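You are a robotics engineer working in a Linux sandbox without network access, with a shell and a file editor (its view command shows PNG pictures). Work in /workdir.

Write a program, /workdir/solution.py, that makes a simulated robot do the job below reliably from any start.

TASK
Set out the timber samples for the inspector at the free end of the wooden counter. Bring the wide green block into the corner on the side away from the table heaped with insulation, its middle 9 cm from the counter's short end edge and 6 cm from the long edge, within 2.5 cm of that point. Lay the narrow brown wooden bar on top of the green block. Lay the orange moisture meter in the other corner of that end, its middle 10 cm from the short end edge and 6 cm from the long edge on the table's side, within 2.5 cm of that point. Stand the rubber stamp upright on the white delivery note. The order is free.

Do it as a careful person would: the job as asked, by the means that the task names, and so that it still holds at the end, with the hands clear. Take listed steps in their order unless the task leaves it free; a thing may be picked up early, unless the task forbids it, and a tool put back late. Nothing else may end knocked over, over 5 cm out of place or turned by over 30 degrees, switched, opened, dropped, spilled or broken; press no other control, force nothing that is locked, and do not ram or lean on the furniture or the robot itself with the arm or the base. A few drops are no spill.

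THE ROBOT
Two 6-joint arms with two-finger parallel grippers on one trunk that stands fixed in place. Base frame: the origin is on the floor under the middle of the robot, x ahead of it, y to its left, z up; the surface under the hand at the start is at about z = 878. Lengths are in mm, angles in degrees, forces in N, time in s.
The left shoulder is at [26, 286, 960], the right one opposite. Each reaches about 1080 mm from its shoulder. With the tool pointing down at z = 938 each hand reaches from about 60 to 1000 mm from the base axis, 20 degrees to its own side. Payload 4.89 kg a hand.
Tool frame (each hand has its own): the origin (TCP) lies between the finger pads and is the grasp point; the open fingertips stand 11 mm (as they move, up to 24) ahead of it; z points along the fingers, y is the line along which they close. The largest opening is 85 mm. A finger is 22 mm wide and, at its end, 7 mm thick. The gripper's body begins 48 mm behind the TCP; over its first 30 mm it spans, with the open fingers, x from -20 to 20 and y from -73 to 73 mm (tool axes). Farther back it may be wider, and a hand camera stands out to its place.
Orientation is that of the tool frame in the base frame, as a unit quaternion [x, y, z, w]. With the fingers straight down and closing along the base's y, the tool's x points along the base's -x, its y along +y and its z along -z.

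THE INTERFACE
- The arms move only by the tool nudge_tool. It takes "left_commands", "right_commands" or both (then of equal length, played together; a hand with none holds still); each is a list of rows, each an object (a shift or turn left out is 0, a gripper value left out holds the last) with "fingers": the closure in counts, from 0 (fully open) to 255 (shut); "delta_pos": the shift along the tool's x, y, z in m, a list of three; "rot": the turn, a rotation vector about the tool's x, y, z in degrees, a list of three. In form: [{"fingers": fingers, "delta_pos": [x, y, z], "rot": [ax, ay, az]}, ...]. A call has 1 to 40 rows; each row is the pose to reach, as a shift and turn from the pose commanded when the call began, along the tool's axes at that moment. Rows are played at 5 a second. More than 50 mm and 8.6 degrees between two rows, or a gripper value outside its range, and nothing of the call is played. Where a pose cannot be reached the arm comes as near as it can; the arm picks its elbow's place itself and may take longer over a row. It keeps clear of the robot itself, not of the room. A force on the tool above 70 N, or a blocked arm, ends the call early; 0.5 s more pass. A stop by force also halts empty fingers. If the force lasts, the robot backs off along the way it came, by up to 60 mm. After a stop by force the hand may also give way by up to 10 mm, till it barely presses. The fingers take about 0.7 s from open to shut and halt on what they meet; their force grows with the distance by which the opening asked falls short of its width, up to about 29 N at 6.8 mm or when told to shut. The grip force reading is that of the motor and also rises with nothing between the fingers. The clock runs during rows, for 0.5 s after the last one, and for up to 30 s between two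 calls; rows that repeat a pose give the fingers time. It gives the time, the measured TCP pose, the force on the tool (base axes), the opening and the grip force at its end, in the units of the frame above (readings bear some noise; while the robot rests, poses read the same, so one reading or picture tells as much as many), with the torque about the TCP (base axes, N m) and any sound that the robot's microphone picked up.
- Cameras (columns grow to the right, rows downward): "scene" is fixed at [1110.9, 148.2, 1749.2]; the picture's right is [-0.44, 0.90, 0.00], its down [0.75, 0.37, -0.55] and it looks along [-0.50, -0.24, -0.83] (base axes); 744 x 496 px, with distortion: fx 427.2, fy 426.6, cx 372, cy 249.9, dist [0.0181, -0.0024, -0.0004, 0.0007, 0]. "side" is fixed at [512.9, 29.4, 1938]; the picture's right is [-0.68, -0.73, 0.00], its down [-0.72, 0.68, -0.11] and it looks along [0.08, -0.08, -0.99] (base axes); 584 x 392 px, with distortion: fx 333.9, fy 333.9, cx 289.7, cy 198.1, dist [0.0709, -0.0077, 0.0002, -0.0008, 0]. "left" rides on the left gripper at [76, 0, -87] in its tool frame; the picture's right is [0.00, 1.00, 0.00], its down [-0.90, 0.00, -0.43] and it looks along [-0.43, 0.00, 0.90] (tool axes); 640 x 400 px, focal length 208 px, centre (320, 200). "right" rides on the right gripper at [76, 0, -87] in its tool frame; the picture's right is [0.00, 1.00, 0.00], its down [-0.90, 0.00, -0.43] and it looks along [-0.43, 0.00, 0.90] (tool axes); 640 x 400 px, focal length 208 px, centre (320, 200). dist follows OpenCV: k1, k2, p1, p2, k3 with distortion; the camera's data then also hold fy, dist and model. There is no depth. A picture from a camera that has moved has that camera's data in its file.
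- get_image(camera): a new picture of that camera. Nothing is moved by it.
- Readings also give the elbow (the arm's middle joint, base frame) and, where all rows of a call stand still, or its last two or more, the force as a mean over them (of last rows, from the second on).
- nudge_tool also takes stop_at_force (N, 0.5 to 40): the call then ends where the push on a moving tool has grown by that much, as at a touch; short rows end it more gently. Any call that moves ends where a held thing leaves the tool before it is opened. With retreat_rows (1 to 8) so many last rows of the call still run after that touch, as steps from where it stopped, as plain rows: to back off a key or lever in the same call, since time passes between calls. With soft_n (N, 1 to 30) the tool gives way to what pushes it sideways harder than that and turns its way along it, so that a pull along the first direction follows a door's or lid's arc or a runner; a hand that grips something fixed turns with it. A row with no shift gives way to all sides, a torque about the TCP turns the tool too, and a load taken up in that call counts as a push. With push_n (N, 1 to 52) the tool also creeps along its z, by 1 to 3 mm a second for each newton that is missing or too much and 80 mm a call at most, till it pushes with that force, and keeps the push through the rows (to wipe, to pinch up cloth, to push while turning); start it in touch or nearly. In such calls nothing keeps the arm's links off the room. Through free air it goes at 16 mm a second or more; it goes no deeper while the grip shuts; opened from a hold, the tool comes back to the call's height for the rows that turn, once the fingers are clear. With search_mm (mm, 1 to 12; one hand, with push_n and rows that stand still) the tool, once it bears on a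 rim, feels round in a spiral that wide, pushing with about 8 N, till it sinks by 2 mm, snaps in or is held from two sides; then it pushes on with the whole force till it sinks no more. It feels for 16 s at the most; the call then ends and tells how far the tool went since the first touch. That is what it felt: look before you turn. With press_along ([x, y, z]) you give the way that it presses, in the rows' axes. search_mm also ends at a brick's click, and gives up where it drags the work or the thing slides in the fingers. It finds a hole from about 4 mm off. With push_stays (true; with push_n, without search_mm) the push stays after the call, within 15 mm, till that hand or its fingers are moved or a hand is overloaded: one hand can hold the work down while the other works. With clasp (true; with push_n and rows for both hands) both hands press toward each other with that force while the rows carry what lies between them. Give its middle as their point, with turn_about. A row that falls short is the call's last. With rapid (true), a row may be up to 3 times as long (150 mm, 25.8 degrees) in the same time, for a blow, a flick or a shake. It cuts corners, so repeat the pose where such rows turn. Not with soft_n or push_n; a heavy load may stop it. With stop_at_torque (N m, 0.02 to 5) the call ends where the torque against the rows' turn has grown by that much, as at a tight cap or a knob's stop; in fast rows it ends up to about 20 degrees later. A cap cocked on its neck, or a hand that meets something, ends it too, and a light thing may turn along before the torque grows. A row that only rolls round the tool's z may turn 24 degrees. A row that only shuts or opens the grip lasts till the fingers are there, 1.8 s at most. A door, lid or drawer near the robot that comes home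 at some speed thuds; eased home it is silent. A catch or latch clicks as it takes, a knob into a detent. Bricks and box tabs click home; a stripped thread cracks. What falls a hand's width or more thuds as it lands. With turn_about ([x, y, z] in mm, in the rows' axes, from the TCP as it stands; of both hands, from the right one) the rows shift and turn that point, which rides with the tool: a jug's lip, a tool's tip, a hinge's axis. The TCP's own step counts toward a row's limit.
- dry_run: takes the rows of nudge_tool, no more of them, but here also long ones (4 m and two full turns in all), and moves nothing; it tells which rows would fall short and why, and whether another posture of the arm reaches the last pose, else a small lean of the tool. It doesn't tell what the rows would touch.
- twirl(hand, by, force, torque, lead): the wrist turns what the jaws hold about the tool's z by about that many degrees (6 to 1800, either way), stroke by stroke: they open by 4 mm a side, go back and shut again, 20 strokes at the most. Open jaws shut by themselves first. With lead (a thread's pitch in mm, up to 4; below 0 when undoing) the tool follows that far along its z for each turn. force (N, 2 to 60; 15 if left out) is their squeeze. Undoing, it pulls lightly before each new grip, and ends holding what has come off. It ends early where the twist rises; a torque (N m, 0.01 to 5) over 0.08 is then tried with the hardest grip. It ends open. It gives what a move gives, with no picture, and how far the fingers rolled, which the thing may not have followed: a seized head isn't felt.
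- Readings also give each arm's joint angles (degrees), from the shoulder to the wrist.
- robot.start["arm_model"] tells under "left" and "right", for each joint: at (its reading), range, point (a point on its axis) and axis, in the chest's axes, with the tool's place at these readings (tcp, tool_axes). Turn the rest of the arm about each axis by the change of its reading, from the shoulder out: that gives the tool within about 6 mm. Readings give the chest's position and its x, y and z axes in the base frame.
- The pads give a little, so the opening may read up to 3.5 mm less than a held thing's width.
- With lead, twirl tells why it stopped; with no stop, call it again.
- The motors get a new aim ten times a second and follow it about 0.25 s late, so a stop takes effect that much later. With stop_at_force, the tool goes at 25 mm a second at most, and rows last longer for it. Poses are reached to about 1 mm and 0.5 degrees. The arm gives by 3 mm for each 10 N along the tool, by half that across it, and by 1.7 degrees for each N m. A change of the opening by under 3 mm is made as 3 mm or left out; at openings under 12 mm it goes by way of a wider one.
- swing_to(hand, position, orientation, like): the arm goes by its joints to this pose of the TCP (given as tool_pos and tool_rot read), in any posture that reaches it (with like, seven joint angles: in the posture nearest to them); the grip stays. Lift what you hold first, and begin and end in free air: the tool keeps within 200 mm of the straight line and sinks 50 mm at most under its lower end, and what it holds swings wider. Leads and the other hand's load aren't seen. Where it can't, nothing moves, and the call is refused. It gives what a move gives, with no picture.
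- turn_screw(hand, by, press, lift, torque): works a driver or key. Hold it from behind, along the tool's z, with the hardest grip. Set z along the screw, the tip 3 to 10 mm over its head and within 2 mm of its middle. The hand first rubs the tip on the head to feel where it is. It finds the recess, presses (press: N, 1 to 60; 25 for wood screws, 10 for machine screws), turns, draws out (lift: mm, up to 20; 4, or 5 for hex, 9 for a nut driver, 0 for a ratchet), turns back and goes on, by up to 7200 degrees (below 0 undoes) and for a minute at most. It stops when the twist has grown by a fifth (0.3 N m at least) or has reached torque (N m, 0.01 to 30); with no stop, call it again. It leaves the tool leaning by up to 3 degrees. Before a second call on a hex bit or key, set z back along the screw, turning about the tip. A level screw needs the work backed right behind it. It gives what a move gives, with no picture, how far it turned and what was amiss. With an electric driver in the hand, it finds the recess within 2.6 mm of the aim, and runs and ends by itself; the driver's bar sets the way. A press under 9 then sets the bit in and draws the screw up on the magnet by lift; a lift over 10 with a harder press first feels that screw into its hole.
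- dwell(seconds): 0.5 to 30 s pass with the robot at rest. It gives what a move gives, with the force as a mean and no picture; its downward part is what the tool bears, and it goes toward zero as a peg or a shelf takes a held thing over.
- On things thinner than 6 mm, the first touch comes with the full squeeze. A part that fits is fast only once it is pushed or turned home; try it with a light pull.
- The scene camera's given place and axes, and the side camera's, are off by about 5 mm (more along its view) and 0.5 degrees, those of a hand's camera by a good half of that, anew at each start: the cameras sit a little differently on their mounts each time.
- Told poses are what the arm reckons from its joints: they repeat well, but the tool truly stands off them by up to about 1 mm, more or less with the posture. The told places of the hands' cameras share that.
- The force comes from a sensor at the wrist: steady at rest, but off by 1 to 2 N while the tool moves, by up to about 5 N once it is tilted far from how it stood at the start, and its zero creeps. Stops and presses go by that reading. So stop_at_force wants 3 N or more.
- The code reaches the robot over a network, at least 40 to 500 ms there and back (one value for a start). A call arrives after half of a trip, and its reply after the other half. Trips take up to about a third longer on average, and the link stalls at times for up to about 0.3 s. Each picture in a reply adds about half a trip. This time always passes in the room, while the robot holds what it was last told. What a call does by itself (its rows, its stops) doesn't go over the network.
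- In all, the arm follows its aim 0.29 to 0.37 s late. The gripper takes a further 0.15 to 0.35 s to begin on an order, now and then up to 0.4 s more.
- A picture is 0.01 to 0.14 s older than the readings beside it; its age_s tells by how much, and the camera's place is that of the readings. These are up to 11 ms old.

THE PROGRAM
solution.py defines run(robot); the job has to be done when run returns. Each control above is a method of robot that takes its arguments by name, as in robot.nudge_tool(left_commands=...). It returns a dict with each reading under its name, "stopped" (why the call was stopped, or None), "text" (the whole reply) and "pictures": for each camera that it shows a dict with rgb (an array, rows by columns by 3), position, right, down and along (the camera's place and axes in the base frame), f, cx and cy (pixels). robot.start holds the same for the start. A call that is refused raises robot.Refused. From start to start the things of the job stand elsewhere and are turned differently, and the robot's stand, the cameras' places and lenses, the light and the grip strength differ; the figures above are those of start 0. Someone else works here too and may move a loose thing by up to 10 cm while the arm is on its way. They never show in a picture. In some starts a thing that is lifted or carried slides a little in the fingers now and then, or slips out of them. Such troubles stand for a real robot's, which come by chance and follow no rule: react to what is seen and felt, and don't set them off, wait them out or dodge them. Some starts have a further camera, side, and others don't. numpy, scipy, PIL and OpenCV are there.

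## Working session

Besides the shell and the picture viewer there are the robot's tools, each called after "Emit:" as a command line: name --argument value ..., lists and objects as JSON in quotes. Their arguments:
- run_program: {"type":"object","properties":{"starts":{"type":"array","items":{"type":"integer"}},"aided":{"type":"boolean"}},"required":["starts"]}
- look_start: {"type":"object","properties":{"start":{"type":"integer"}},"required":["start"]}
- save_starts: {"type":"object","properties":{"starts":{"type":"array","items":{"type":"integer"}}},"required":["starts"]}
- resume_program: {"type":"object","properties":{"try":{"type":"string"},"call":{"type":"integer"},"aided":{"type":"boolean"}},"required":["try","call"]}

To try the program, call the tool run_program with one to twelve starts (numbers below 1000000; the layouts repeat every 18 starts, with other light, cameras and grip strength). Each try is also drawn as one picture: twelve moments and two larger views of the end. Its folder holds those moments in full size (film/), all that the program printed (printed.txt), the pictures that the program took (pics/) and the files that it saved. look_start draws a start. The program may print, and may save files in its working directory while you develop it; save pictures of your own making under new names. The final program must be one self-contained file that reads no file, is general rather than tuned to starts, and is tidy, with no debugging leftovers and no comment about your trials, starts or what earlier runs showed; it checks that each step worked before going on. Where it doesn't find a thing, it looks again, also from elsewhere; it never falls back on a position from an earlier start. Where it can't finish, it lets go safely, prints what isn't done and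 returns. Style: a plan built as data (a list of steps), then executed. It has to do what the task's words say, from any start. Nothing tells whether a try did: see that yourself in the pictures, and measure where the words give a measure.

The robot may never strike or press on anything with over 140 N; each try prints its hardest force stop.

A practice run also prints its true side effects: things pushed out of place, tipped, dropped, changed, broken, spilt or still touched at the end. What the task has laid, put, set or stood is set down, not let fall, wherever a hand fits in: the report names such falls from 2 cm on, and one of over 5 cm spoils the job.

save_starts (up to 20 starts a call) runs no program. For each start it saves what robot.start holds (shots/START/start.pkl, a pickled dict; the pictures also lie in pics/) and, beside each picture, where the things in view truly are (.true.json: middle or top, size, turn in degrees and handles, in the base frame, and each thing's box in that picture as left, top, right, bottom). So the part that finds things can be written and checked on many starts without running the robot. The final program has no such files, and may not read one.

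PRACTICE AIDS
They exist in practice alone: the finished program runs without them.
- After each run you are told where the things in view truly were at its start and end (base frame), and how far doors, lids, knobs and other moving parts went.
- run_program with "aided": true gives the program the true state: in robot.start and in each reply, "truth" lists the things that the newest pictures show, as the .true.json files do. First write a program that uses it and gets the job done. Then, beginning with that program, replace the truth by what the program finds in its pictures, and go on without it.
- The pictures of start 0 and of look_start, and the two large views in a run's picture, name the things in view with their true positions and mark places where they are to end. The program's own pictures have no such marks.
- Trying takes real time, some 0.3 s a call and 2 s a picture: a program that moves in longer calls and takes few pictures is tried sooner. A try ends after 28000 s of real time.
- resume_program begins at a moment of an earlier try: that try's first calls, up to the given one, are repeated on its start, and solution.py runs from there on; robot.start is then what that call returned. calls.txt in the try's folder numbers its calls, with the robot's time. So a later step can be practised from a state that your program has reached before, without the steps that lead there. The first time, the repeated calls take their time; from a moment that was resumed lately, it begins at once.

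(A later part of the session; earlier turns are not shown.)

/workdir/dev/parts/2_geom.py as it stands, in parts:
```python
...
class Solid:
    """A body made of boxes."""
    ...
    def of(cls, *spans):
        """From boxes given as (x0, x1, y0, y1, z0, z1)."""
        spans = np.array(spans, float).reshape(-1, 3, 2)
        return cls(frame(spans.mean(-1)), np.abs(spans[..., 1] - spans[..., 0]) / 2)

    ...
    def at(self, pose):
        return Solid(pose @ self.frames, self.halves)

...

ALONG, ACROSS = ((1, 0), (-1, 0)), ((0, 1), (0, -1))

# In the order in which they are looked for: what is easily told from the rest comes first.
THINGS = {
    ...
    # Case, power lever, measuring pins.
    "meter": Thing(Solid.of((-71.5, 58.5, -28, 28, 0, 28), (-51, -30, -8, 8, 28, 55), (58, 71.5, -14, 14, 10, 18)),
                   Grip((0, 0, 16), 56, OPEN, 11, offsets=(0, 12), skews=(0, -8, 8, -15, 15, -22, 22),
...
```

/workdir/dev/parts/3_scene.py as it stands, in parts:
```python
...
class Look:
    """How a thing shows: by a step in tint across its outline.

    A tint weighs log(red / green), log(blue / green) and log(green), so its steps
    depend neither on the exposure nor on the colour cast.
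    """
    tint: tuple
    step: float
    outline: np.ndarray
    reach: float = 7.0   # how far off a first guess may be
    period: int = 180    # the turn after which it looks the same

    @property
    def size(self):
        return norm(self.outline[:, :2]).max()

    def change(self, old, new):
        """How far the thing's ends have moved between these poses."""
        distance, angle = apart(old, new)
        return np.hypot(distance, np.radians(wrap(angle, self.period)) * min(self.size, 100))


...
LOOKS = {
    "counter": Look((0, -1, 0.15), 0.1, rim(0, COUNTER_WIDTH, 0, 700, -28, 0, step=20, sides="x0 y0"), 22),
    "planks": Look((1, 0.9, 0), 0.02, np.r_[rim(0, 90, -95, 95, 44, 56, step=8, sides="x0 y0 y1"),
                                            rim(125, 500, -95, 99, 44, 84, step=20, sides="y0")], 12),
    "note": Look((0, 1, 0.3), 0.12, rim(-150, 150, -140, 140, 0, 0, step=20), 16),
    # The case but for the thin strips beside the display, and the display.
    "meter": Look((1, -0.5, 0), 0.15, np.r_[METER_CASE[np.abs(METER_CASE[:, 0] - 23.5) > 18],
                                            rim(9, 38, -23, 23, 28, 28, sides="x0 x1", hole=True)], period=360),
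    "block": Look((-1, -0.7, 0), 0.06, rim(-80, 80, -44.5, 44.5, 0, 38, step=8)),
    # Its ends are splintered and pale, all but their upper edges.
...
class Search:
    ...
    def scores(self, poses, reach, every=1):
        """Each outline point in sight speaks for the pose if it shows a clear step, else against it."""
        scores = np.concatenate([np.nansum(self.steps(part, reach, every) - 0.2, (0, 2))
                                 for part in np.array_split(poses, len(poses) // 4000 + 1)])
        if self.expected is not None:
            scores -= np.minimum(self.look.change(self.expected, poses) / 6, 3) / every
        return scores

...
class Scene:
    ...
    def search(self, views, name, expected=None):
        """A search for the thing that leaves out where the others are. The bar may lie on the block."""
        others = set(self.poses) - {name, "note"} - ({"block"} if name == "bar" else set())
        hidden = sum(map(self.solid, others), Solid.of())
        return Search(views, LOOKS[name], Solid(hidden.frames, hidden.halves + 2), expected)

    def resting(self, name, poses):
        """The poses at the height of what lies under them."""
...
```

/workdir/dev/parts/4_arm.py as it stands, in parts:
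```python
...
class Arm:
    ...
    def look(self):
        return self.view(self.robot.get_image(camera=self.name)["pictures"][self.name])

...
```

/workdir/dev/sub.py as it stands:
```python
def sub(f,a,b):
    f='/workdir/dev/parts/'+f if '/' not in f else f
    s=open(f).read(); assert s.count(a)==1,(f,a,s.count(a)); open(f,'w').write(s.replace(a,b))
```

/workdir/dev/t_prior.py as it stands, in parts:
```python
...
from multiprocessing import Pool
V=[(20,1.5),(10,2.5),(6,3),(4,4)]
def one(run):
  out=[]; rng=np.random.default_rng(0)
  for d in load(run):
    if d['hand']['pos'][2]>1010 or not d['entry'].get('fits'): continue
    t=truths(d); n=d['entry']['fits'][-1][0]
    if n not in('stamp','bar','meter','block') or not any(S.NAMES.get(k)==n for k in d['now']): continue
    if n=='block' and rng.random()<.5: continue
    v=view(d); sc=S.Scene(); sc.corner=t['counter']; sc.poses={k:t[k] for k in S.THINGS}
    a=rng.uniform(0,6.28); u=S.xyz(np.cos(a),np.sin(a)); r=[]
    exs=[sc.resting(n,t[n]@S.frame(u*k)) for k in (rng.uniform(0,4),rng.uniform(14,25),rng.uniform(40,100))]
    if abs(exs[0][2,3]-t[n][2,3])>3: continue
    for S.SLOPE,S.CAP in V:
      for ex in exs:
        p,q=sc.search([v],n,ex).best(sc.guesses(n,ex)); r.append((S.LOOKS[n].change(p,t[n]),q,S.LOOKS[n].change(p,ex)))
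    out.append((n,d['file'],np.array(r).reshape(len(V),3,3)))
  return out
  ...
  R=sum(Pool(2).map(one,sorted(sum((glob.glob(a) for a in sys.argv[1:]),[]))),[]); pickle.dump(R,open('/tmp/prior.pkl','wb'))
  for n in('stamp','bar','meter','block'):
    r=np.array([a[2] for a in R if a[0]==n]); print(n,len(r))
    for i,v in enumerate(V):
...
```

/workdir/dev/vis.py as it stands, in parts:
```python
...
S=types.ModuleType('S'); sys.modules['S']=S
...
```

Emit:
run_program --starts '[11,12,13,14,15,16,7,9]' --aided true

```text
start 11: the program ran to its end; ended at 348 s after 221 calls; force stops 0; side effects: none; picture: runs/011_start11/film.png
truly, at the start (base frame, mm): moisture meter middle [890.0, 528.0, 892.0], turned 0.0 degrees; counter frame middle [587.0, 754.0, 439.0], turned -90.0 degrees; rubber stamp middle [302.0, 49.0, 917.0], turned -131.0 degrees; delivery note middle [620.0, 10.0, 878.0], its own corners [[431.0, 90.0, 878.0], [527.0, -173.0, 878.0], [809.0, -70.0, 878.0], [713.0, 193.0, 878.0]], 100% lying open; treated block middle [290.0, 318.0, 897.0], turned -90.0 degrees; rough cleat middle [640.0, 280.0, 897.0], turned -64.0 degrees; flooring plank middle [400.0, 685.0, 927.0], turned -83.0 degrees; flooring plank middle [410.0, 725.0, 941.0], turned -85.0 degrees; flooring plank middle [390.0, 730.0, 955.0], turned -83.0 degrees; moisture meter power switch middle [890.0, 488.0, 922.0], turned to -0.0 degrees (shut 0.0, open 50.0)
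truly, at the end (base frame, mm): moisture meter middle [862.0, -100.0, 892.0], turned 15.0 degrees; counter frame middle [587.0, 754.0, 439.0], turned -90.0 degrees; rubber stamp middle [623.0, 11.0, 917.0], turned -125.0 degrees; delivery note middle [620.0, 10.0, 878.0], its own corners [[431.0, 90.0, 878.0], [527.0, -173.0, 878.0], [809.0, -70.0, 878.0], [713.0, 193.0, 878.0]], 100% lying open; treated block middle [306.0, -110.0, 897.0], turned -90.0 degrees; rough cleat middle [305.0, -110.0, 935.0], turned -90.0 degrees; flooring plank middle [390.0, 730.0, 955.0], turned -83.0 degrees; flooring plank middle [410.0, 725.0, 941.0], turned -85.0 degrees; flooring plank middle [400.0, 685.0, 927.0], turned -83.0 degrees
truly, parts that move: moisture meter power switch turns from 0 (shut) to 50 (open) degrees: -0 at the start, -0 to -0 on the way, -0 at the end
#18 carry stamp right gap 70 from [301, 50, 946] yaw 48 tilt 0 roll 0 n=5 zmax 962 -> [619, 12, 879] yaw 50 (0.2s)
#53 drag block left gap 0 from [291, 321, 940] yaw -0 tilt 0 roll 0 n=13 zmax 940 -> [308, 91, 878] yaw 90 (1.0s)
#90 push block right gap 57.0 from [308, 200, 906] yaw 90 tilt 0 roll 0 n=4 zmax 906 -> [307, -109, 878] yaw 90 (0.7s)
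#110 carry bar left gap 68 from [640, 281, 910] yaw -64 tilt 0 roll 0 n=7 zmax 963 -> [306, -110, 916] yaw 75 (1.8s)
Moving the bar: it slides in the jaws; looking again.
#127 carry bar left gap 68 from [641, 282, 910] yaw -64 tilt 0 roll 0 n=7 zmax 963 -> [306, -110, 916] yaw 90 (0.3s)
#171 carry meter left gap 85.0 from [891, 531, 904] yaw 90 tilt 22 roll 0 n=5 zmax 919 -> [861, -100, 878] yaw 105 (0.2s)
Everything was seen in its place.

start 12: the program ran to its end; ended at 325 s after 213 calls; force stops 0; side effects: none; picture: runs/011_start12/film.png
truly, at the start (base frame, mm): moisture meter middle [883.0, 314.0, 892.0], turned 0.0 degrees; counter frame middle [687.0, 603.0, 439.0], turned -90.0 degrees; rubber stamp middle [493.0, -15.0, 917.0], turned 77.0 degrees; delivery note middle [720.0, -140.0, 878.0], its own corners [[531.0, -60.0, 878.0], [627.0, -323.0, 878.0], [909.0, -220.0, 878.0], [813.0, 43.0, 878.0]], 100% lying open; treated block middle [399.0, -193.0, 897.0], turned -90.0 degrees; rough cleat middle [685.0, 187.0, 897.0], turned 2.0 degrees; flooring plank middle [500.0, 535.0, 927.0], turned -83.0 degrees; flooring plank middle [490.0, 580.0, 955.0], turned -83.0 degrees; flooring plank middle [510.0, 575.0, 941.0], turned -85.0 degrees; moisture meter power switch middle [883.0, 273.0, 922.0], turned to -0.0 degrees (shut 0.0, open 50.0)
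truly, at the end (base frame, mm): moisture meter middle [961.0, -250.0, 892.0], turned -30.0 degrees; counter frame middle [687.0, 603.0, 439.0], turned -90.0 degrees; rubber stamp middle [721.0, -140.0, 917.0], turned 81.0 degrees; delivery note middle [720.0, -140.0, 878.0], its own corners [[531.0, -60.0, 878.0], [627.0, -323.0, 878.0], [909.0, -220.0, 878.0], [813.0, 43.0, 878.0]], 100% lying open; treated block middle [409.0, -259.0, 897.0], turned -90.0 degrees; rough cleat middle [408.0, -259.0, 935.0], turned 90.0 degrees; flooring plank middle [490.0, 580.0, 955.0], turned -83.0 degrees; flooring plank middle [510.0, 575.0, 941.0], turned -85.0 degrees; flooring plank middle [500.0, 535.0, 927.0], turned -83.0 degrees; flooring plank middle [440.0, 900.0, 913.0], turned -87.0 degrees; flooring plank middle [460.0, 880.0, 899.0], turned -87.0 degrees
truly, parts that move: moisture meter power switch turns from 0 (shut) to 50 (open) degrees: -0 at the start, -0 to -0 on the way, -0 at the end
#14 carry stamp left gap 70 from [492, -14, 946] yaw -45 tilt 0 roll 0 n=5 zmax 962 -> [719, -139, 879] yaw 80 (0.1s)
#46 drag block right gap 0 from [397, -193, 940] yaw -0 tilt 0 roll 0 n=5 zmax 940 -> [407, -259, 878] yaw 90 (0.4s)
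plan bar None
#67 carry meter left gap 85.0 from [883, 315, 903] yaw 90 tilt 0 roll 0 n=5 zmax 918 -> [808, 110, 878] yaw 30 (0.3s)
#96 carry meter right gap 85.0 from [805, 109, 903] yaw 29 tilt 12 roll 0 n=5 zmax 918 -> [960, -250, 878] yaw 60 (0.3s)
#142 drag bar left gap 0 from [684, 188, 940] yaw 2 tilt 0 roll 0 n=4 zmax 940 -> [734, 190, 878] yaw 2 (1.2s)
   WEAK 145 bar 0.29
   WEAK 147 bar 0.23
#160 carry bar left gap 68 from [734, 189, 910] yaw 2 tilt 0 roll 0 n=7 zmax 963 -> [408, -259, 916] yaw -90 (1.6s)
Everything was seen in its place.

start 13: the program ran to its end; ended at 471 s after 323 calls; force stops 0; side effects: none; picture: runs/011_start13/film.png
truly, at the start (base frame, mm): moisture meter middle [971.0, 300.0, 892.0], turned 0.0 degrees; counter frame middle [687.0, 653.0, 439.0], turned -90.0 degrees; rubber stamp middle [434.0, 47.0, 917.0], turned 166.0 degrees; delivery note middle [720.0, -90.0, 878.0], its own corners [[531.0, -10.0, 878.0], [627.0, -273.0, 878.0], [909.0, -170.0, 878.0], [813.0, 93.0, 878.0]], 100% lying open; treated block middle [446.0, 207.0, 897.0], turned -90.0 degrees; rough cleat middle [870.0, 168.0, 897.0], turned 61.0 degrees; flooring plank middle [500.0, 585.0, 927.0], turned -83.0 degrees
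truly, at the end (base frame, mm): moisture meter middle [961.0, -202.0, 892.0], turned -15.0 degrees; counter frame middle [687.0, 653.0, 439.0], turned -90.0 degrees; rubber stamp middle [719.0, -87.0, 917.0], turned 155.0 degrees; delivery note middle [720.0, -90.0, 878.0], its own corners [[531.0, -10.0, 878.0], [627.0, -273.0, 878.0], [909.0, -170.0, 878.0], [813.0, 93.0, 878.0]], 100% lying open; treated block middle [408.0, -209.0, 897.0], turned -90.0 degrees; rough cleat middle [408.0, -211.0, 935.0], turned 90.0 degrees; flooring plank middle [490.0, 630.0, 955.0], turned -83.0 degrees; flooring plank middle [510.0, 625.0, 941.0], turned -85.0 degrees; flooring plank middle [500.0, 585.0, 927.0], turned -83.0 degrees; flooring plank middle [460.0, 930.0, 899.0], turned -87.0 degrees; flooring plank middle [440.0, 950.0, 913.0], turned -87.0 degrees; flooring plank middle [450.0, 945.0, 885.0], turned -87.0 degrees
truly, parts that move: moisture meter power switch turns from 0 (shut) to 50 (open) degrees: -0 at the start, -0 to -0 on the way, -0 at the end
#17 carry stamp right gap 70 from [433, 48, 946] yaw 45 tilt 0 roll 0 n=5 zmax 962 -> [720, -88, 879] yaw 170 (0.1s)
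Moving the stamp: it slides in the jaws; looking again.
#41 carry stamp right gap 70 from [575, -18, 946] yaw 41 tilt 0 roll 0 n=5 zmax 962 -> [720, -88, 879] yaw 155 (0.1s)
#66 drag block right gap 0 from [418, 182, 940] yaw 90 tilt 0 roll 0 n=7 zmax 940 -> [400, 100, 878] yaw 90 (1.3s)
#90 drag block right gap 0 from [401, 97, 940] yaw 90 tilt 0 roll 0 n=6 zmax 940 -> [409, -1, 878] yaw 90 (1.1s)
#112 push block right gap 57.0 from [408, 109, 906] yaw 90 tilt 0 roll 0 n=4 zmax 906 -> [407, -208, 878] yaw 90 (0.7s)
#132 carry bar left gap 68 from [870, 169, 910] yaw 61 tilt 0 roll 0 n=7 zmax 963 -> [407, -209, 916] yaw 90 (0.1s)
#180 carry meter left gap 85.0 from [970, 300, 907] yaw 89 tilt 9 roll -9 n=5 zmax 922 -> [809, 161, 878] yaw 30 (0.2s)
   STOP 191 stopped in row 3 (left hand): the held thing left the tool; the commanded pose is now the measured one
Moving the meter: it slipped out; looking again.
#196 carry meter left gap 85.0 from [970, 283, 907] yaw 77 tilt 9 roll -9 n=5 zmax 922 -> [809, 161, 878] yaw 30 (0.2s)
   STOP 209 stopped in row 2 (left hand): the held thing left the tool; the commanded pose is now the measured one
Moving the meter: it slipped out; looking again.
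#214 carry meter left gap 85.0 from [926, 248, 903] yaw 64 tilt 12 roll 0 n=5 zmax 918 -> [809, 161, 878] yaw 30 (0.2s)
#238 carry meter right gap 85.0 from [806, 160, 904] yaw 30 tilt 22 roll 0 n=5 zmax 919 -> [961, -200, 878] yaw 75 (0.3s)
   WEAK 246 meter 0.28
Moving the meter: it slides in the jaws; looking again.
#262 carry meter right gap 85.0 from [871, 18, 904] yaw 49 tilt 22 roll 0 n=5 zmax 919 -> [961, -200, 878] yaw 75 (0.2s)
Moving the meter: something is not where it was expected; looking again.
#271 carry meter right gap 85.0 from [871, 18, 904] yaw 49 tilt 22 roll 0 n=5 zmax 919 -> [961, -200, 878] yaw 75 (0.2s)
Moving the meter: it slides in the jaws; looking again.
#289 carry meter right gap 85.0 from [886, -17, 904] yaw 52 tilt 22 roll 0 n=5 zmax 919 -> [961, -200, 878] yaw 75 (0.2s)
Everything was seen in its place.

start 14: the program ran to its end; ended at 464 s after 260 calls; force stops 0; side effects: none; picture: runs/011_start14/film.png
truly, at the start (base frame, mm): moisture meter middle [990.0, 383.0, 892.0], turned 0.0 degrees; counter frame middle [687.0, 653.0, 439.0], turned -90.0 degrees; rubber stamp middle [468.0, -270.0, 917.0], turned 167.0 degrees; delivery note middle [720.0, -90.0, 878.0], its own corners [[531.0, -10.0, 878.0], [627.0, -273.0, 878.0], [909.0, -170.0, 878.0], [813.0, 93.0, 878.0]], 100% lying open; treated block middle [438.0, 204.0, 897.0], turned -90.0 degrees; rough cleat middle [738.0, 177.0, 897.0], turned 90.0 degrees; flooring plank middle [500.0, 585.0, 927.0], turned -83.0 degrees; flooring plank middle [510.0, 625.0, 941.0], turned -85.0 degrees; flooring plank middle [490.0, 630.0, 955.0], turned -83.0 degrees; moisture meter power switch middle [990.0, 342.0, 922.0], turned to -0.0 degrees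 (shut 0.0, open 50.0)
truly, at the end (base frame, mm): moisture meter middle [965.0, -203.0, 892.0], turned -15.0 degrees; counter frame middle [687.0, 653.0, 439.0], turned -90.0 degrees; rubber stamp middle [720.0, -89.0, 917.0], turned 171.0 degrees; delivery note middle [720.0, -90.0, 878.0], its own corners [[531.0, -10.0, 878.0], [627.0, -273.0, 878.0], [909.0, -170.0, 878.0], [813.0, 93.0, 878.0]], 100% lying open; treated block middle [410.0, -211.0, 897.0], turned -90.0 degrees; rough cleat middle [410.0, -211.0, 935.0], turned 90.0 degrees; flooring plank middle [490.0, 630.0, 955.0], turned -83.0 degrees; flooring plank middle [510.0, 625.0, 941.0], turned -85.0 degrees; flooring plank middle [500.0, 585.0, 927.0], turned -83.0 degrees; flooring plank middle [460.0, 930.0, 899.0], turned -87.0 degrees; flooring plank middle [440.0, 950.0, 913.0], turned -87.0 degrees
truly, parts that move: moisture meter power switch turns from 0 (shut) to 50 (open) degrees: -0 at the start, -0 to -0 on the way, -0 at the end
#14 carry stamp left gap 70 from [468, -271, 946] yaw -44 tilt 0 roll 0 n=5 zmax 962 -> [722, -89, 879] yaw 170 (0.2s)
#47 drag block left gap 0 from [425, 178, 940] yaw -0 tilt 0 roll 0 n=12 zmax 940 -> [411, -13, 878] yaw 90 (1.1s)
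#83 push block right gap 57.0 from [410, 99, 906] yaw 90 tilt 0 roll 0 n=4 zmax 906 -> [410, -211, 878] yaw 90 (0.8s)
#103 carry bar left gap 68 from [738, 178, 910] yaw -90 tilt 0 roll 0 n=7 zmax 963 -> [410, -211, 916] yaw 90 (0.3s)
Moving the bar: it slides in the jaws; looking again.
#124 carry bar left gap 68 from [716, 99, 910] yaw -89 tilt 0 roll 0 n=7 zmax 963 -> [410, -211, 916] yaw 90 (0.1s)
Moving the bar: it slides in the jaws; looking again.
#148 carry bar left gap 68 from [642, 12, 910] yaw -89 tilt 0 roll 0 n=7 zmax 963 -> [410, -211, 916] yaw 90 (0.1s)
#181 carry meter left gap 85.0 from [987, 384, 909] yaw 90 tilt 13 roll -13 n=5 zmax 924 -> [811, 159, 878] yaw 30 (0.2s)
#214 carry meter right gap 85.0 from [808, 158, 904] yaw 30 tilt 22 roll 0 n=5 zmax 919 -> [964, -202, 878] yaw 75 (0.3s)
Everything was seen in its place.

start 15: the program ran to its end; ended at 356 s after 180 calls; force stops 0; side effects: none; picture: runs/011_start15/film.png
truly, at the start (base frame, mm): moisture meter middle [841.0, 169.0, 892.0], turned 0.0 degrees; counter frame middle [637.0, 653.0, 439.0], turned -90.0 degrees; rubber stamp middle [422.0, -86.0, 917.0], turned -132.0 degrees; delivery note middle [670.0, -90.0, 878.0], its own corners [[481.0, -10.0, 878.0], [577.0, -273.0, 878.0], [859.0, -170.0, 878.0], [763.0, 93.0, 878.0]], 100% lying open; treated block middle [434.0, 75.0, 897.0], turned -90.0 degrees; rough cleat middle [683.0, 260.0, 897.0], turned 49.0 degrees; moisture meter power switch middle [841.0, 128.0, 922.0], turned to -0.0 degrees (shut 0.0, open 50.0); flooring plank middle [450.0, 585.0, 927.0], turned -83.0 degrees; flooring plank middle [460.0, 625.0, 941.0], turned -85.0 degrees; flooring plank middle [440.0, 630.0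, 955.0], turned -83.0 degrees
truly, at the end (base frame, mm): moisture meter middle [911.0, -201.0, 892.0], turned 0.0 degrees; counter frame middle [637.0, 653.0, 439.0], turned -90.0 degrees; rubber stamp middle [670.0, -90.0, 917.0], turned -125.0 degrees; delivery note middle [670.0, -90.0, 878.0], its own corners [[481.0, -10.0, 878.0], [577.0, -273.0, 878.0], [859.0, -170.0, 878.0], [763.0, 93.0, 878.0]], 100% lying open; treated block middle [358.0, -209.0, 897.0], turned -90.0 degrees; rough cleat middle [358.0, -210.0, 935.0], turned 90.0 degrees; flooring plank middle [440.0, 630.0, 955.0], turned -83.0 degrees; flooring plank middle [460.0, 625.0, 941.0], turned -85.0 degrees; flooring plank middle [450.0, 585.0, 927.0], turned -83.0 degrees; flooring plank middle [410.0, 930.0, 899.0], turned -87.0 degrees; flooring plank middle [390.0, 950.0, 913.0], turned -87.0 degrees
truly, parts that move: moisture meter power switch turns from 0 (shut) to 50 (open) degrees: -0 at the start, -0 to -0 on the way, -0 at the end
#14 carry stamp left gap 70 from [421, -86, 946] yaw -44 tilt 0 roll 0 n=5 zmax 962 -> [670, -88, 879] yaw 50 (0.1s)
#43 drag block left gap 0 from [434, 76, 940] yaw -0 tilt 0 roll 0 n=5 zmax 940 -> [359, -2, 878] yaw 90 (1.1s)
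#64 push block right gap 57.0 from [360, 107, 906] yaw 90 tilt 0 roll 0 n=4 zmax 906 -> [359, -209, 878] yaw 90 (0.8s)
plan bar None
#83 carry meter right gap 85.0 from [841, 166, 907] yaw 93 tilt 30 roll -5 n=5 zmax 922 -> [911, -201, 878] yaw 90 (0.3s)
#127 carry bar left gap 68 from [683, 261, 910] yaw 49 tilt 0 roll 0 n=7 zmax 963 -> [358, -210, 916] yaw 90 (1.9s)
Everything was seen in its place.

start 16: the program ran to its end; ended at 335 s after 211 calls; force stops 0; side effects: none; picture: runs/011_start16/film.png
truly, at the start (base frame, mm): moisture meter middle [805.0, 175.0, 892.0], turned 0.0 degrees; counter frame middle [637.0, 553.0, 439.0], turned -90.0 degrees; rubber stamp middle [325.0, -192.0, 917.0], turned 108.0 degrees; delivery note middle [670.0, -190.0, 878.0], its own corners [[481.0, -110.0, 878.0], [577.0, -373.0, 878.0], [859.0, -270.0, 878.0], [763.0, -7.0, 878.0]], 100% lying open; treated block middle [343.0, 2.0, 897.0], turned -90.0 degrees; rough cleat middle [677.0, 69.0, 897.0], turned 129.0 degrees; moisture meter power switch middle [805.0, 135.0, 922.0], turned to -0.0 degrees (shut 0.0, open 50.0); flooring plank middle [450.0, 485.0, 927.0], turned -83.0 degrees
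truly, at the end (base frame, mm): moisture meter middle [910.0, -302.0, 892.0], turned 0.0 degrees; counter frame middle [637.0, 553.0, 439.0], turned -90.0 degrees; rubber stamp middle [671.0, -189.0, 917.0], turned 107.0 degrees; delivery note middle [670.0, -190.0, 878.0], its own corners [[481.0, -110.0, 878.0], [577.0, -373.0, 878.0], [859.0, -270.0, 878.0], [763.0, -7.0, 878.0]], 100% lying open; treated block middle [357.0, -310.0, 897.0], turned -90.0 degrees; rough cleat middle [355.0, -311.0, 935.0], turned 90.0 degrees; flooring plank middle [440.0, 530.0, 955.0], turned -83.0 degrees; flooring plank middle [460.0, 525.0, 941.0], turned -85.0 degrees; flooring plank middle [390.0, 850.0, 913.0], turned -87.0 degrees; flooring plank middle [410.0, 830.0, 899.0], turned -87.0 degrees; flooring plank middle [450.0, 485.0, 927.0], turned -83.0 degrees
truly, parts that move: moisture meter power switch turns from 0 (shut) to 50 (open) degrees: -0 at the start, -0 to -0 on the way, -0 at the end
#17 carry stamp right gap 70 from [323, -192, 946] yaw 20 tilt 0 roll 0 n=5 zmax 962 -> [669, -190, 879] yaw 110 (0.1s)
#51 drag block left gap 0 from [342, 2, 940] yaw -0 tilt 0 roll 0 n=7 zmax 940 -> [358, -109, 878] yaw 90 (0.9s)
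#77 push block right gap 57.0 from [357, 5, 906] yaw 90 tilt 0 roll 0 n=4 zmax 906 -> [356, -310, 878] yaw 90 (0.7s)
Moving the block: something is not where it was expected; looking again.
#85 push block right gap 57.0 from [411, -68, 906] yaw 90 tilt 0 roll 0 n=3 zmax 906 -> [410, -310, 878] yaw 90 (0.7s)
#102 push block right gap 70 from [488, -310, 903] yaw -0 tilt 0 roll 0 n=2 zmax 903 -> [357, -310, 878] yaw 90 (0.5s)
#118 carry bar left gap 68 from [676, 69, 910] yaw 129 tilt 0 roll 0 n=7 zmax 963 -> [356, -309, 916] yaw 90 (0.8s)
   WEAK 127 bar 0.25
#161 carry meter right gap 85.0 from [805, 172, 904] yaw 90 tilt 22 roll 0 n=5 zmax 919 -> [910, -302, 878] yaw 90 (0.3s)
Everything was seen in its place.

start 7: the program ran to its end; ended at 341 s after 227 calls; force stops 0; side effects: none; picture: runs/011_start7/film.png
truly, at the start (base frame, mm): moisture meter middle [927.0, 499.0, 892.0], turned 0.0 degrees; counter frame middle [637.0, 703.0, 439.0], turned -90.0 degrees; rubber stamp middle [426.0, -66.0, 917.0], turned 90.0 degrees; delivery note middle [670.0, -40.0, 878.0], its own corners [[481.0, 40.0, 878.0], [577.0, -223.0, 878.0], [859.0, -120.0, 878.0], [763.0, 143.0, 878.0]], 100% lying open; treated block middle [391.0, 120.0, 897.0], turned -90.0 degrees; rough cleat middle [716.0, 226.0, 897.0], turned -88.0 degrees; flooring plank middle [440.0, 680.0, 955.0], turned -83.0 degrees; flooring plank middle [460.0, 675.0, 941.0], turned -85.0 degrees; flooring plank middle [450.0, 635.0, 927.0], turned -83.0 degrees; flooring plank middle [410.0, 980.0, 899.0], turned -87.0 degrees; flooring plank middle [390.0, 1000.0, 913.0], turned -87.0 degrees
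truly, at the end (base frame, mm): moisture meter middle [912.0, -150.0, 892.0], turned 0.0 degrees; counter frame middle [637.0, 703.0, 439.0], turned -90.0 degrees; rubber stamp middle [670.0, -37.0, 917.0], turned 96.0 degrees; delivery note middle [670.0, -40.0, 878.0], its own corners [[481.0, 40.0, 878.0], [577.0, -223.0, 878.0], [859.0, -120.0, 878.0], [763.0, 143.0, 878.0]], 100% lying open; treated block middle [360.0, -159.0, 897.0], turned -90.0 degrees; rough cleat middle [360.0, -161.0, 935.0], turned -90.0 degrees; flooring plank middle [440.0, 680.0, 955.0], turned -83.0 degrees; flooring plank middle [460.0, 675.0, 941.0], turned -85.0 degrees; flooring plank middle [450.0, 635.0, 927.0], turned -83.0 degrees; flooring plank middle [410.0, 980.0, 899.0], turned -87.0 degrees; flooring plank middle [390.0, 1000.0, 913.0], turned -87.0 degrees
truly, parts that move: moisture meter power switch turns from 0 (shut) to 50 (open) degrees: -0 at the start, -0 to -0 on the way, -0 at the end
#15 carry stamp right gap 70 from [426, -64, 946] yaw 31 tilt 0 roll 0 n=5 zmax 962 -> [670, -38, 879] yaw 95 (0.1s)
#45 drag block left gap 0 from [391, 122, 940] yaw -0 tilt 0 roll 0 n=5 zmax 940 -> [360, 42, 878] yaw 90 (0.9s)
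#66 push block right gap 57.0 from [360, 153, 906] yaw 90 tilt 0 roll 0 n=4 zmax 906 -> [360, -159, 878] yaw 90 (0.8s)
#86 carry bar left gap 68 from [716, 227, 910] yaw -88 tilt 0 roll 0 n=7 zmax 963 -> [360, -160, 916] yaw 90 (0.4s)
#129 carry meter left gap 85.0 from [927, 500, 903] yaw 90 tilt 0 roll 0 n=5 zmax 918 -> [715, 256, 878] yaw 90 (0.2s)
#163 carry meter right gap 85.0 from [716, 251, 904] yaw 90 tilt 22 roll 0 n=5 zmax 919 -> [912, -150, 878] yaw 90 (0.2s)
   WEAK 171 meter 0.28
Moving the meter: it slides in the jaws; looking again.
#193 carry meter right gap 85.0 from [837, 15, 904] yaw 90 tilt 22 roll 0 n=5 zmax 919 -> [912, -150, 878] yaw 90 (0.2s)
Everything was seen in its place.

start 9: the program ran to its end; ended at 356 s after 178 calls; force stops 0; side effects: none; picture: runs/011_start9/film.png
truly, at the start (base frame, mm): moisture meter middle [911.0, 274.0, 892.0], turned 0.0 degrees; counter frame middle [687.0, 753.0, 439.0], turned -90.0 degrees; rubber stamp middle [471.0, -152.0, 917.0], turned -68.0 degrees; delivery note middle [720.0, 10.0, 878.0], its own corners [[531.0, 90.0, 878.0], [627.0, -173.0, 878.0], [909.0, -70.0, 878.0], [813.0, 193.0, 878.0]], 100% lying open; treated block middle [389.0, 41.0, 897.0], turned -90.0 degrees; rough cleat middle [833.0, 317.0, 897.0], turned -83.0 degrees
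truly, at the end (base frame, mm): moisture meter middle [961.0, -102.0, 892.0], turned 30.0 degrees; counter frame middle [687.0, 753.0, 439.0], turned -90.0 degrees; rubber stamp middle [721.0, 11.0, 917.0], turned -70.0 degrees; delivery note middle [720.0, 10.0, 878.0], its own corners [[531.0, 90.0, 878.0], [627.0, -173.0, 878.0], [909.0, -70.0, 878.0], [813.0, 193.0, 878.0]], 100% lying open; treated block middle [407.0, -110.0, 897.0], turned -90.0 degrees; rough cleat middle [406.0, -110.0, 935.0], turned -90.0 degrees; flooring plank middle [490.0, 730.0, 955.0], turned -83.0 degrees; flooring plank middle [510.0, 725.0, 941.0], turned -85.0 degrees; flooring plank middle [500.0, 685.0, 927.0], turned -83.0 degrees
truly, parts that move: moisture meter power switch turns from 0 (shut) to 50 (open) degrees: -0 at the start, -0 to -0 on the way, -0 at the end
#16 carry stamp right gap 70 from [470, -152, 946] yaw 22 tilt 0 roll 0 n=5 zmax 962 -> [721, 11, 879] yaw 110 (0.1s)
#48 push block left gap 70 from [314, 41, 903] yaw -0 tilt 0 roll 0 n=2 zmax 903 -> [409, 41, 878] yaw 90 (0.6s)
   WEAK 53 block 0.26
   WEAK 55 block 0.25
   WEAK 57 block 0.28
#64 push block right gap 57.0 from [409, 152, 906] yaw 90 tilt 0 roll 0 n=4 zmax 906 -> [408, -110, 878] yaw 90 (0.6s)
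#85 carry bar left gap 68 from [832, 332, 910] yaw -82 tilt 0 roll 0 n=7 zmax 963 -> [406, -111, 916] yaw 90 (0.1s)
#130 carry meter left gap 85.0 from [912, 282, 903] yaw 90 tilt 45 roll 0 n=5 zmax 918 -> [962, -101, 878] yaw 120 (0.3s)
Everything was seen in its place.
```

```bash
cd /workdir; dev/py dev/cmp.py 'runs/010_*' 'runs/011_*' -v
```

```text
010_start10 13 planks 4 [4.59 2.66 0.5 ] 0.3 gap 85.1
010_start10 139 bar 1 [ 1.4 -0.1  0.4] 0.31 gap 0.0
010_start10 141 bar 1 [ 2.6 -1.5  1. ] 0.27 gap 0.0
010_start10 144 bar 1 [ 2.  -0.6  0.7] 0.32 gap 0.0
010_start17 12 planks 4 [-11.11  -3.34  -1.6 ] 0.33 gap 85.3
010_start17 190 bar 1 [ 0.3 -0.7  0.2] 0.27 gap 40.0
011_start11 121 sag bar 8 10.8 t None
011_start11 195 sag meter 5 4.9 t None
011_start11 197 sag meter 6 5.0 t None
011_start11 199 sag meter 5 4.6 t None
011_start11 201 sag meter 5 4.6 t None
011_start11 203 sag meter 5 4.3 t None
011_start12 3 counter 3 [-8.8  2.  -0.2] 0.46 gap 85.2
011_start12 12 planks 4 [6.29 2.66 1.3 ] 0.39 gap 85.2
011_start12 145 bar 1 [-1.9  0.1 -0.4] 0.29 gap 0.0
011_start12 147 bar 1 [-0.7  0.2 -0.9] 0.23 gap 0.0
011_start12 150 bar 1 [-0.8  0.   0.8] 0.29 gap 0.0
011_start13 34 sag stamp 16 15.5 t None
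011_start13 208 sag meter -2 2.2 t None
011_start13 246 meter 1 [0.6 2.1 0.8] 0.28 gap 56.1
011_start13 256 sag meter 15 15.3 t None
011_start13 268 meter 1 [-45.3 -49.8 177.7] 0.43 gap 85.3
011_start13 279 meter 1 [ 2.9  2.  -1.3] 0.29 gap 56.1
011_start13 283 sag meter 15 15.1 t None
011_start13 297 meter 1 [-41.5 -51.9 177.6] 0.36 gap 56.1
011_start14 12 stamp 4 [ 0.2 -0.8 -0.6] 0.3 gap 85.1
011_start14 12 stamp 4 [ 0.2 -0.7 -0.6] 0.3 gap 85.1
011_start14 118 sag bar 14 15.2 t None
011_start14 141 sag bar 15 15.4 t None
011_start14 222 meter 1 [0.6 1.6 1.4] 0.29 gap 56.0
011_start15 21 stamp 1 [ 2.6 -0.4 -0.7] 0.3 gap 31.2
011_start15 91 meter 1 [ 3.9 -1.2 -3.8] 0.3 gap 57.6
011_start15 136 bar 1 [ 1.4 -1.3 -0.3] 0.32 gap 40.0
011_start16 80 block 1 [-0.7 -0.5 -1. ] 0.32 gap 57.2
011_start16 118 bar 1 [-0.9 -0.9 -0.1] 0.31 gap 84.8
011_start16 127 bar 1 [-0.8 -2.7 -0.1] 0.25 gap 40.0
011_start7 171 meter 1 [ 2.1  5.  -2.2] 0.28 gap 55.9
011_start7 187 sag meter 11 15.2 t None
011_start7 199 meter 1 [ 1.3  5.9 -0.7] 0.35 gap 84.5
011_start7 201 meter 1 [ 1.6  6.1 -0.9] 0.32 gap 55.9
011_start9 23 stamp 1 [0.9 1.  1.3] 0.3 gap 31.3
011_start9 51 block 1 [0.4 0.6 0.3] 0.31 gap 70.4
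011_start9 53 block 1 [-0.5 -0.2  0.1] 0.26 gap 70.4
011_start9 55 block 1 [0.4 0.6 0.3] 0.25 gap 70.4
011_start9 57 block 1 [ 0.   1.5 -0.2] 0.28 gap 70.4
011_start9 94 bar 1 [-1.   2.8  0.4] 0.3 gap 40.0
counter 34 err [2.29 4.89 9.02] yaw [0.1 1. ] q [0.36 0.43 0.51]
planks 48 err [ 3.79  5.95 11.6 ] yaw [0.35 1.6 ] q [0.3  0.4  0.51]
note 48 err [1.47 2.35 2.45] yaw [0.14 0.36] q [0.53 0.54 0.56]
meter 175 err [ 0.92  5.06 67.32] yaw [  0.4 177.7] q [0.3  0.37 0.55]
block 236 err [1.06 2.29 3.42] yaw [0.2 3.3] q [0.31 0.41 0.47]
bar 148 err [1.   2.16 2.97] yaw [0.3 2.5] q [0.3  0.34 0.43]
stamp 103 err [0.92 2.1  2.63] yaw [1.1 5.1] q [0.3  0.35 0.47]
sag err stamp 81 [-1.   -0.29  1.3   3.11  3.4 ]
sag err bar 123 [-3.39 -2.19 -0.4   1.39  2.21]
sag err meter 160 [-4.21 -1.6  -0.02  1.2   2.3 ]
```

```bash
cd /workdir && cat dev/showfit.py; dev/py dev/showfit.py 011_start13:268:meter 011_start13:297:meter 011_start13:246:meter 011_start7:171:meter 011_start7:199:meter 011_start12:147:bar 011_start16:127:bar 011_start9:55:block 010_start17:12:planks
```

```text
from vis import *
ims=[];lab=[]
for a in sys.argv[1:]:
    run,n,name=a.split(':'); d=[d for d in load('runs/'+run) if d['n']==int(n)][0]
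    f=[f for f in d['entry'].get('fits',[]) if f[0]==name]; b=d['entry']['belief'][name]
    p=f[-1][2] if f else b
    v=view(d); im=picture(d['file'])['rgb']; t=truths(d)
    sc=S.Scene(); sc.poses={k:S.frame(x[:3],x[3]) for k,x in d['entry']['belief'].items()}
    im[np.isnan(sc.search([v],name).images[0][1])]//=np.uint8([1,1,3])
    ims.append(draw(v,{name:S.frame(p[:3],p[3])},im)); lab.append(f"{a} {err(name,S.frame(p[:3],p[3]),t[name])} {f[-1][3] if f else ''}")
mont(ims,'dev/m1.png',3,600,lab)Traceback (most recent call last):
  File "/workdir/dev/showfit.py", line 5, in <module>
    f=[f for f in d['entry'].get('fits',[]) if f[0]==name]; b=d['entry']['belief'][name]
                                                              ~~~~~~~~~~~~~~~~~~~~^^^^^^
KeyError: 'planks'
```

View /workdir/dev/m1.png

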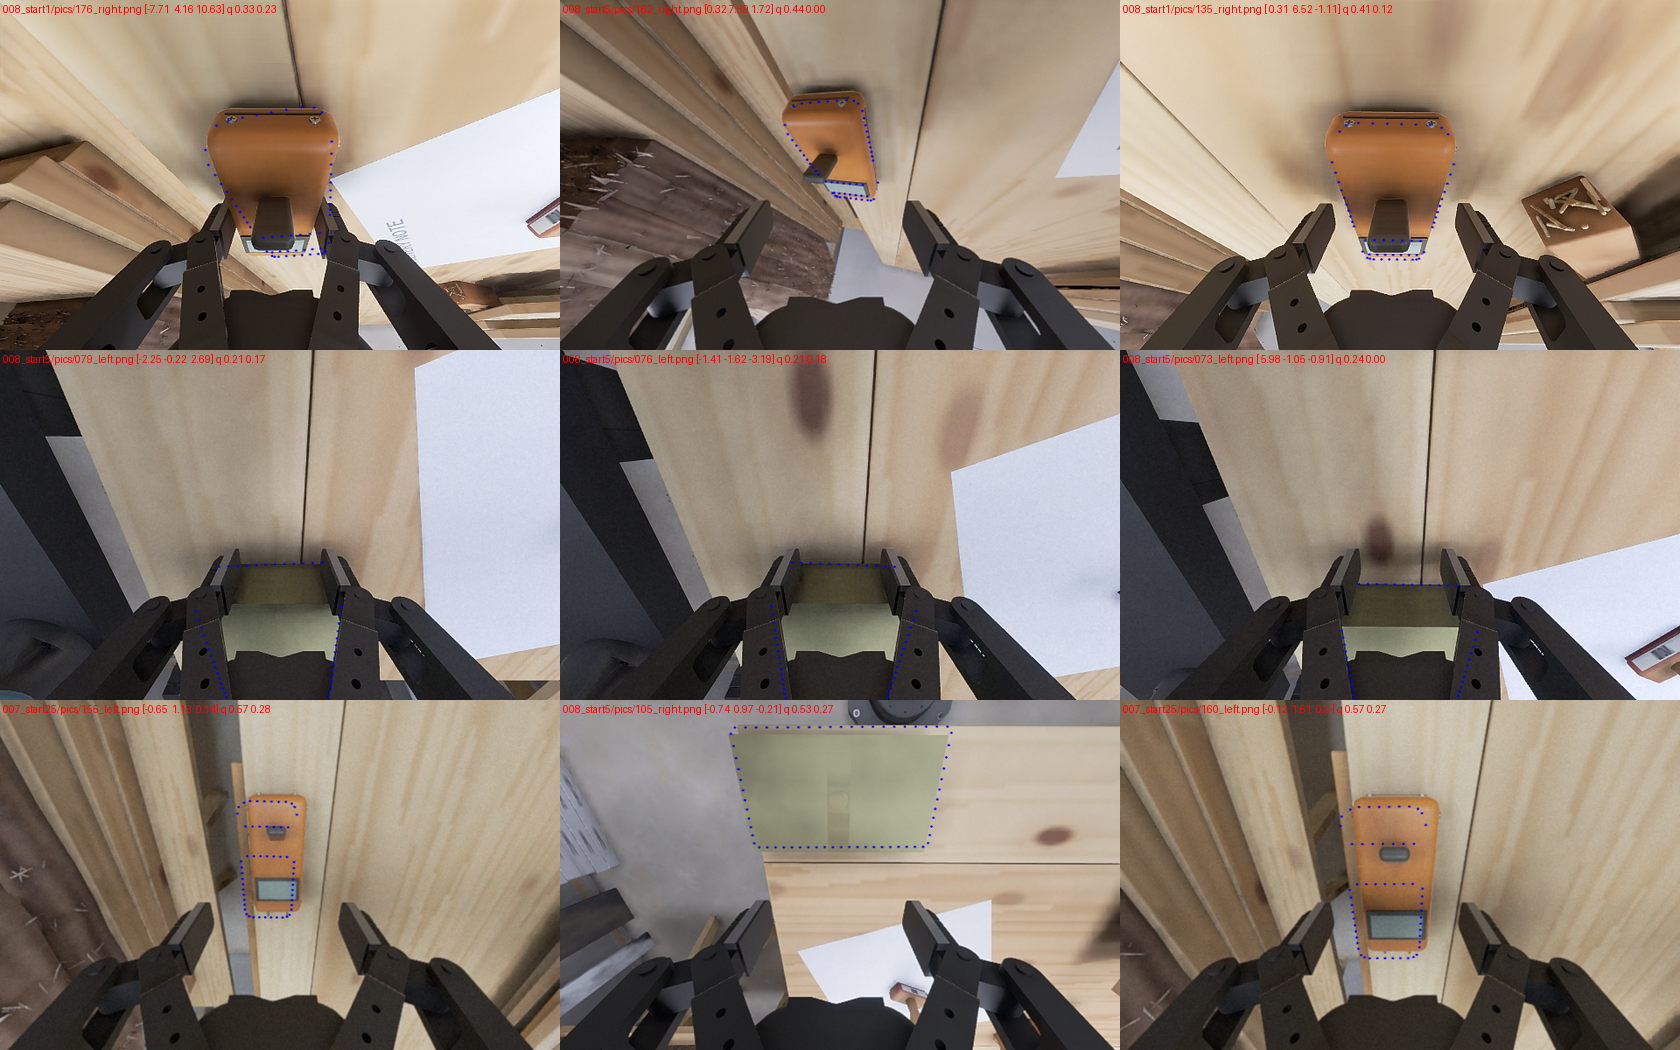

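```bash
cd /workdir && dev/py dev/showfit.py 011_start13:268:meter 011_start13:297:meter 011_start13:246:meter 011_start7:171:meter 011_start7:199:meter 011_start12:147:bar 011_start16:127:bar 011_start9:55:block 011_start13:279:meter
```

```text
(no output)
```

View /workdir/dev/m1.png

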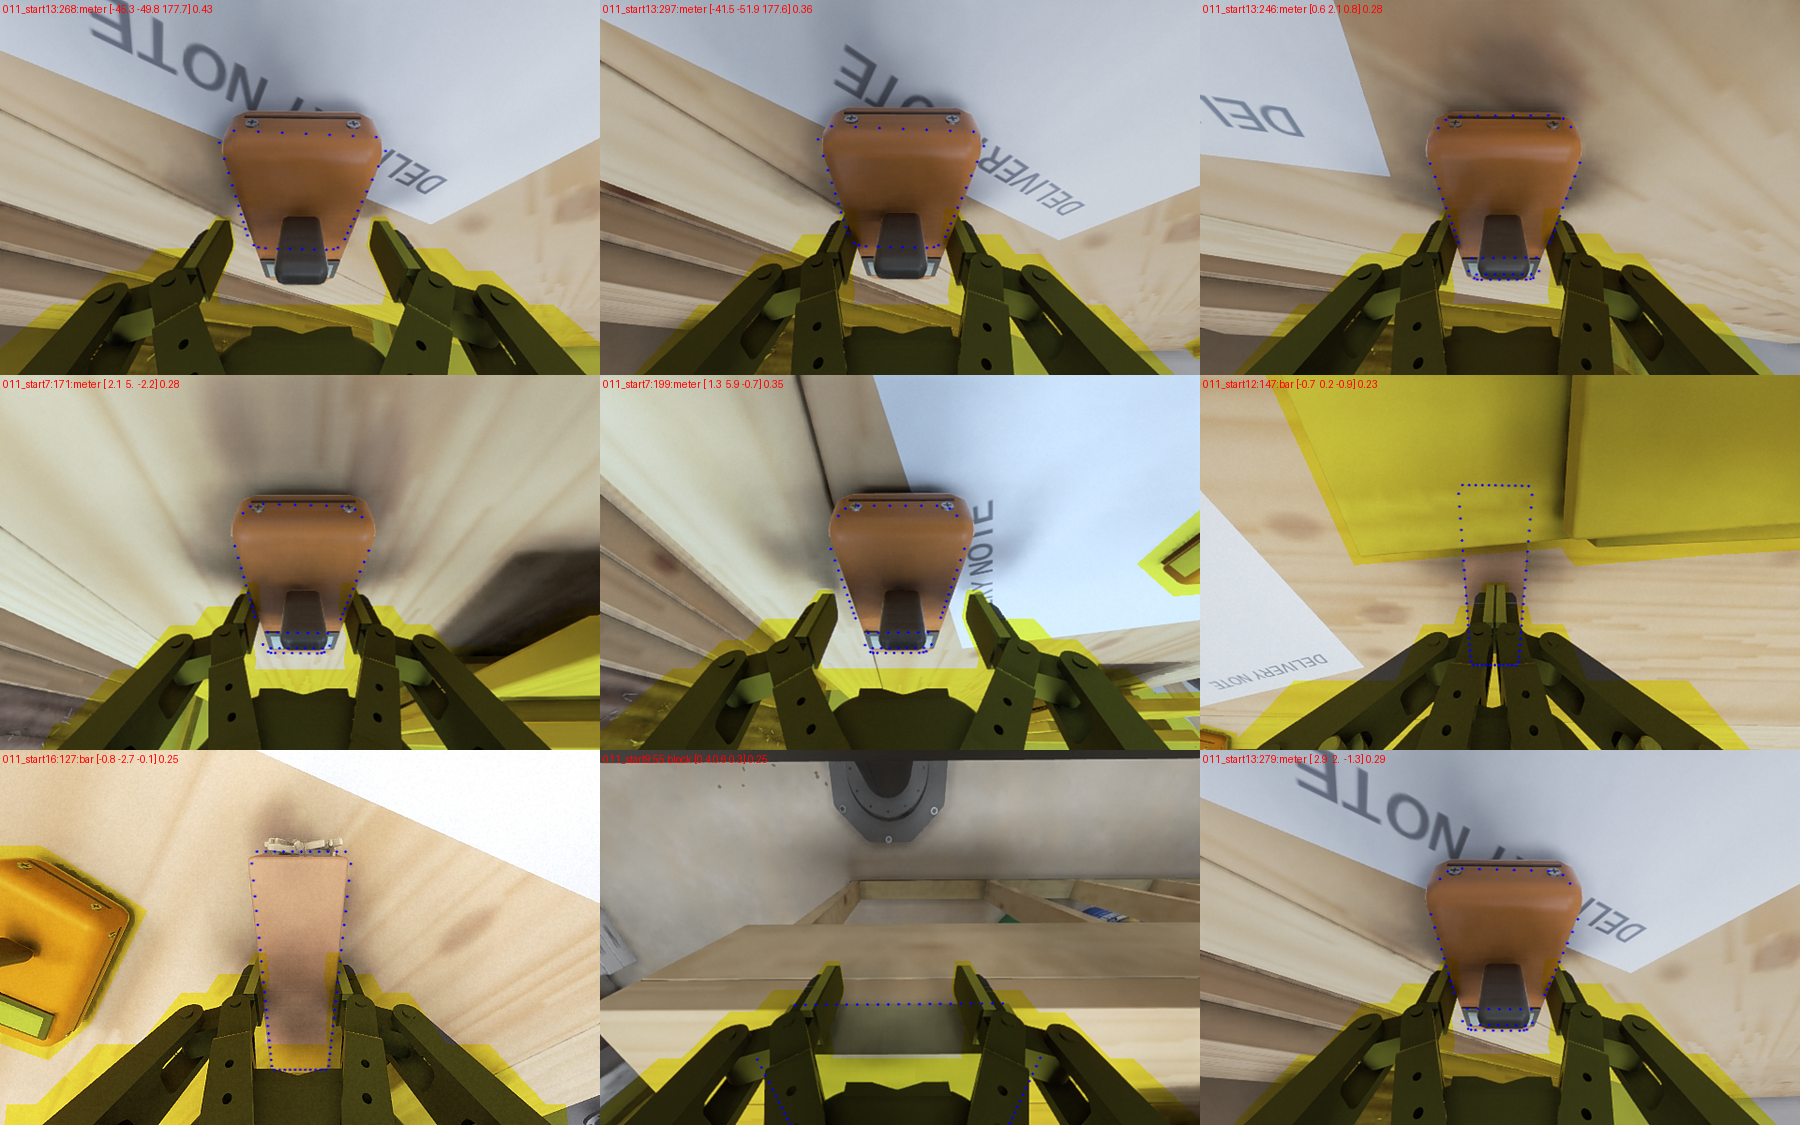

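```bash
cd /workdir && cat > /tmp/e.py <<'E'
from sub import sub
sub('3_scene.py','''    period: int = 180    # the turn after which it looks the same
''','''    period: int = 180    # the turn after which it looks the same
    screens: tuple = ()  # boxes of its own that may hide parts of the outline
''')
sub('3_scene.py','''sides="x0 x1", hole=True)], period=360),''','''sides="x0 x1", hole=True)],
                  period=360, screens=(METER_LEVER,)),''')
sub('2_geom.py','''ALONG, ACROSS = ((1, 0), (-1, 0)), ((0, 1), (0, -1))
''','''ALONG, ACROSS = ((1, 0), (-1, 0)), ((0, 1), (0, -1))
METER_LEVER = (-51, -30, -8, 8, 28, 55)
''')
sub('2_geom.py','(-51, -30, -8, 8, 28, 55), (58','METER_LEVER, (58')
sub('3_scene.py','''            scores -= np.minimum(self.look.change(self.expected, poses) / 6, 3) / every''','''            change = self.look.change(self.expected, poses)
            scores -= np.minimum(change / 6, 2 + change / SLOPE) / every''')
sub('3_scene.py','''        hidden = sum(map(self.solid, others), Solid.of())
''','''        hidden = sum(map(self.solid, others), Solid.of())
        if name in self.poses and MASK:
            hidden += Solid.of(*LOOKS[name].screens).at(self.poses[name])
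''')
E
dev/py /tmp/e.py
python3 - <<'E'
s=open('/workdir/dev/t_prior.py').read()
s=s.replace("V=[(20,1.5),(10,2.5),(6,3),(4,4)]","V=[(200,0),(200,1),(50,1)]").replace("S.SLOPE,S.CAP","S.SLOPE,S.MASK")
s=s.replace("if n not in('stamp','bar','meter','block')","if n!='meter' or d['hand']['pos'][2]>960").replace("for n in('stamp','bar','meter','block'):\n    r=","for n in('meter',):\n    r=")
s=s.replace("p,q=sc.search","sc.poses[n]=ex; p,q=sc.search").replace("print(n,len(r))","print(n,len(r)); [print('   q',np.percentile(r[:,i,0,1],[0,5,50])) for i in range(len(V))]")
open('/workdir/dev/t_prior.py','w').write(s)
E
time dev/py dev/t_prior.py 'runs/008_*' 'runs/01[01]_*'
```

```text
meter 121
   q [0.27 0.29 0.49]
   q [0.3  0.34 0.48]
   q [0.3  0.34 0.48]
   (200, 0) | err [  1.3   6.9 216.5] wrong 4 weak 5 | err [  1.5   9.2 219. ] wrong 7 weak 3 | err [  1.5  39.5 219. ] wrong 8 weak 4
   (200, 1) | err [ 1.3  5.2 10.4] wrong 2 weak 0 | err [  1.7 121.6 218. ] wrong 11 weak 6 | err [  1.7 215.2 219. ] wrong 13 weak 6
   (50, 1) | err [ 1.3  5.2 10.4] wrong 2 weak 0 | err [ 1.7  9.1 17. ] wrong 5 weak 8 | err [  1.7  11.6 216.7] wrong 6 weak 6
real	2m20.069s
user	4m17.671s
sys	0m1.486s
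```

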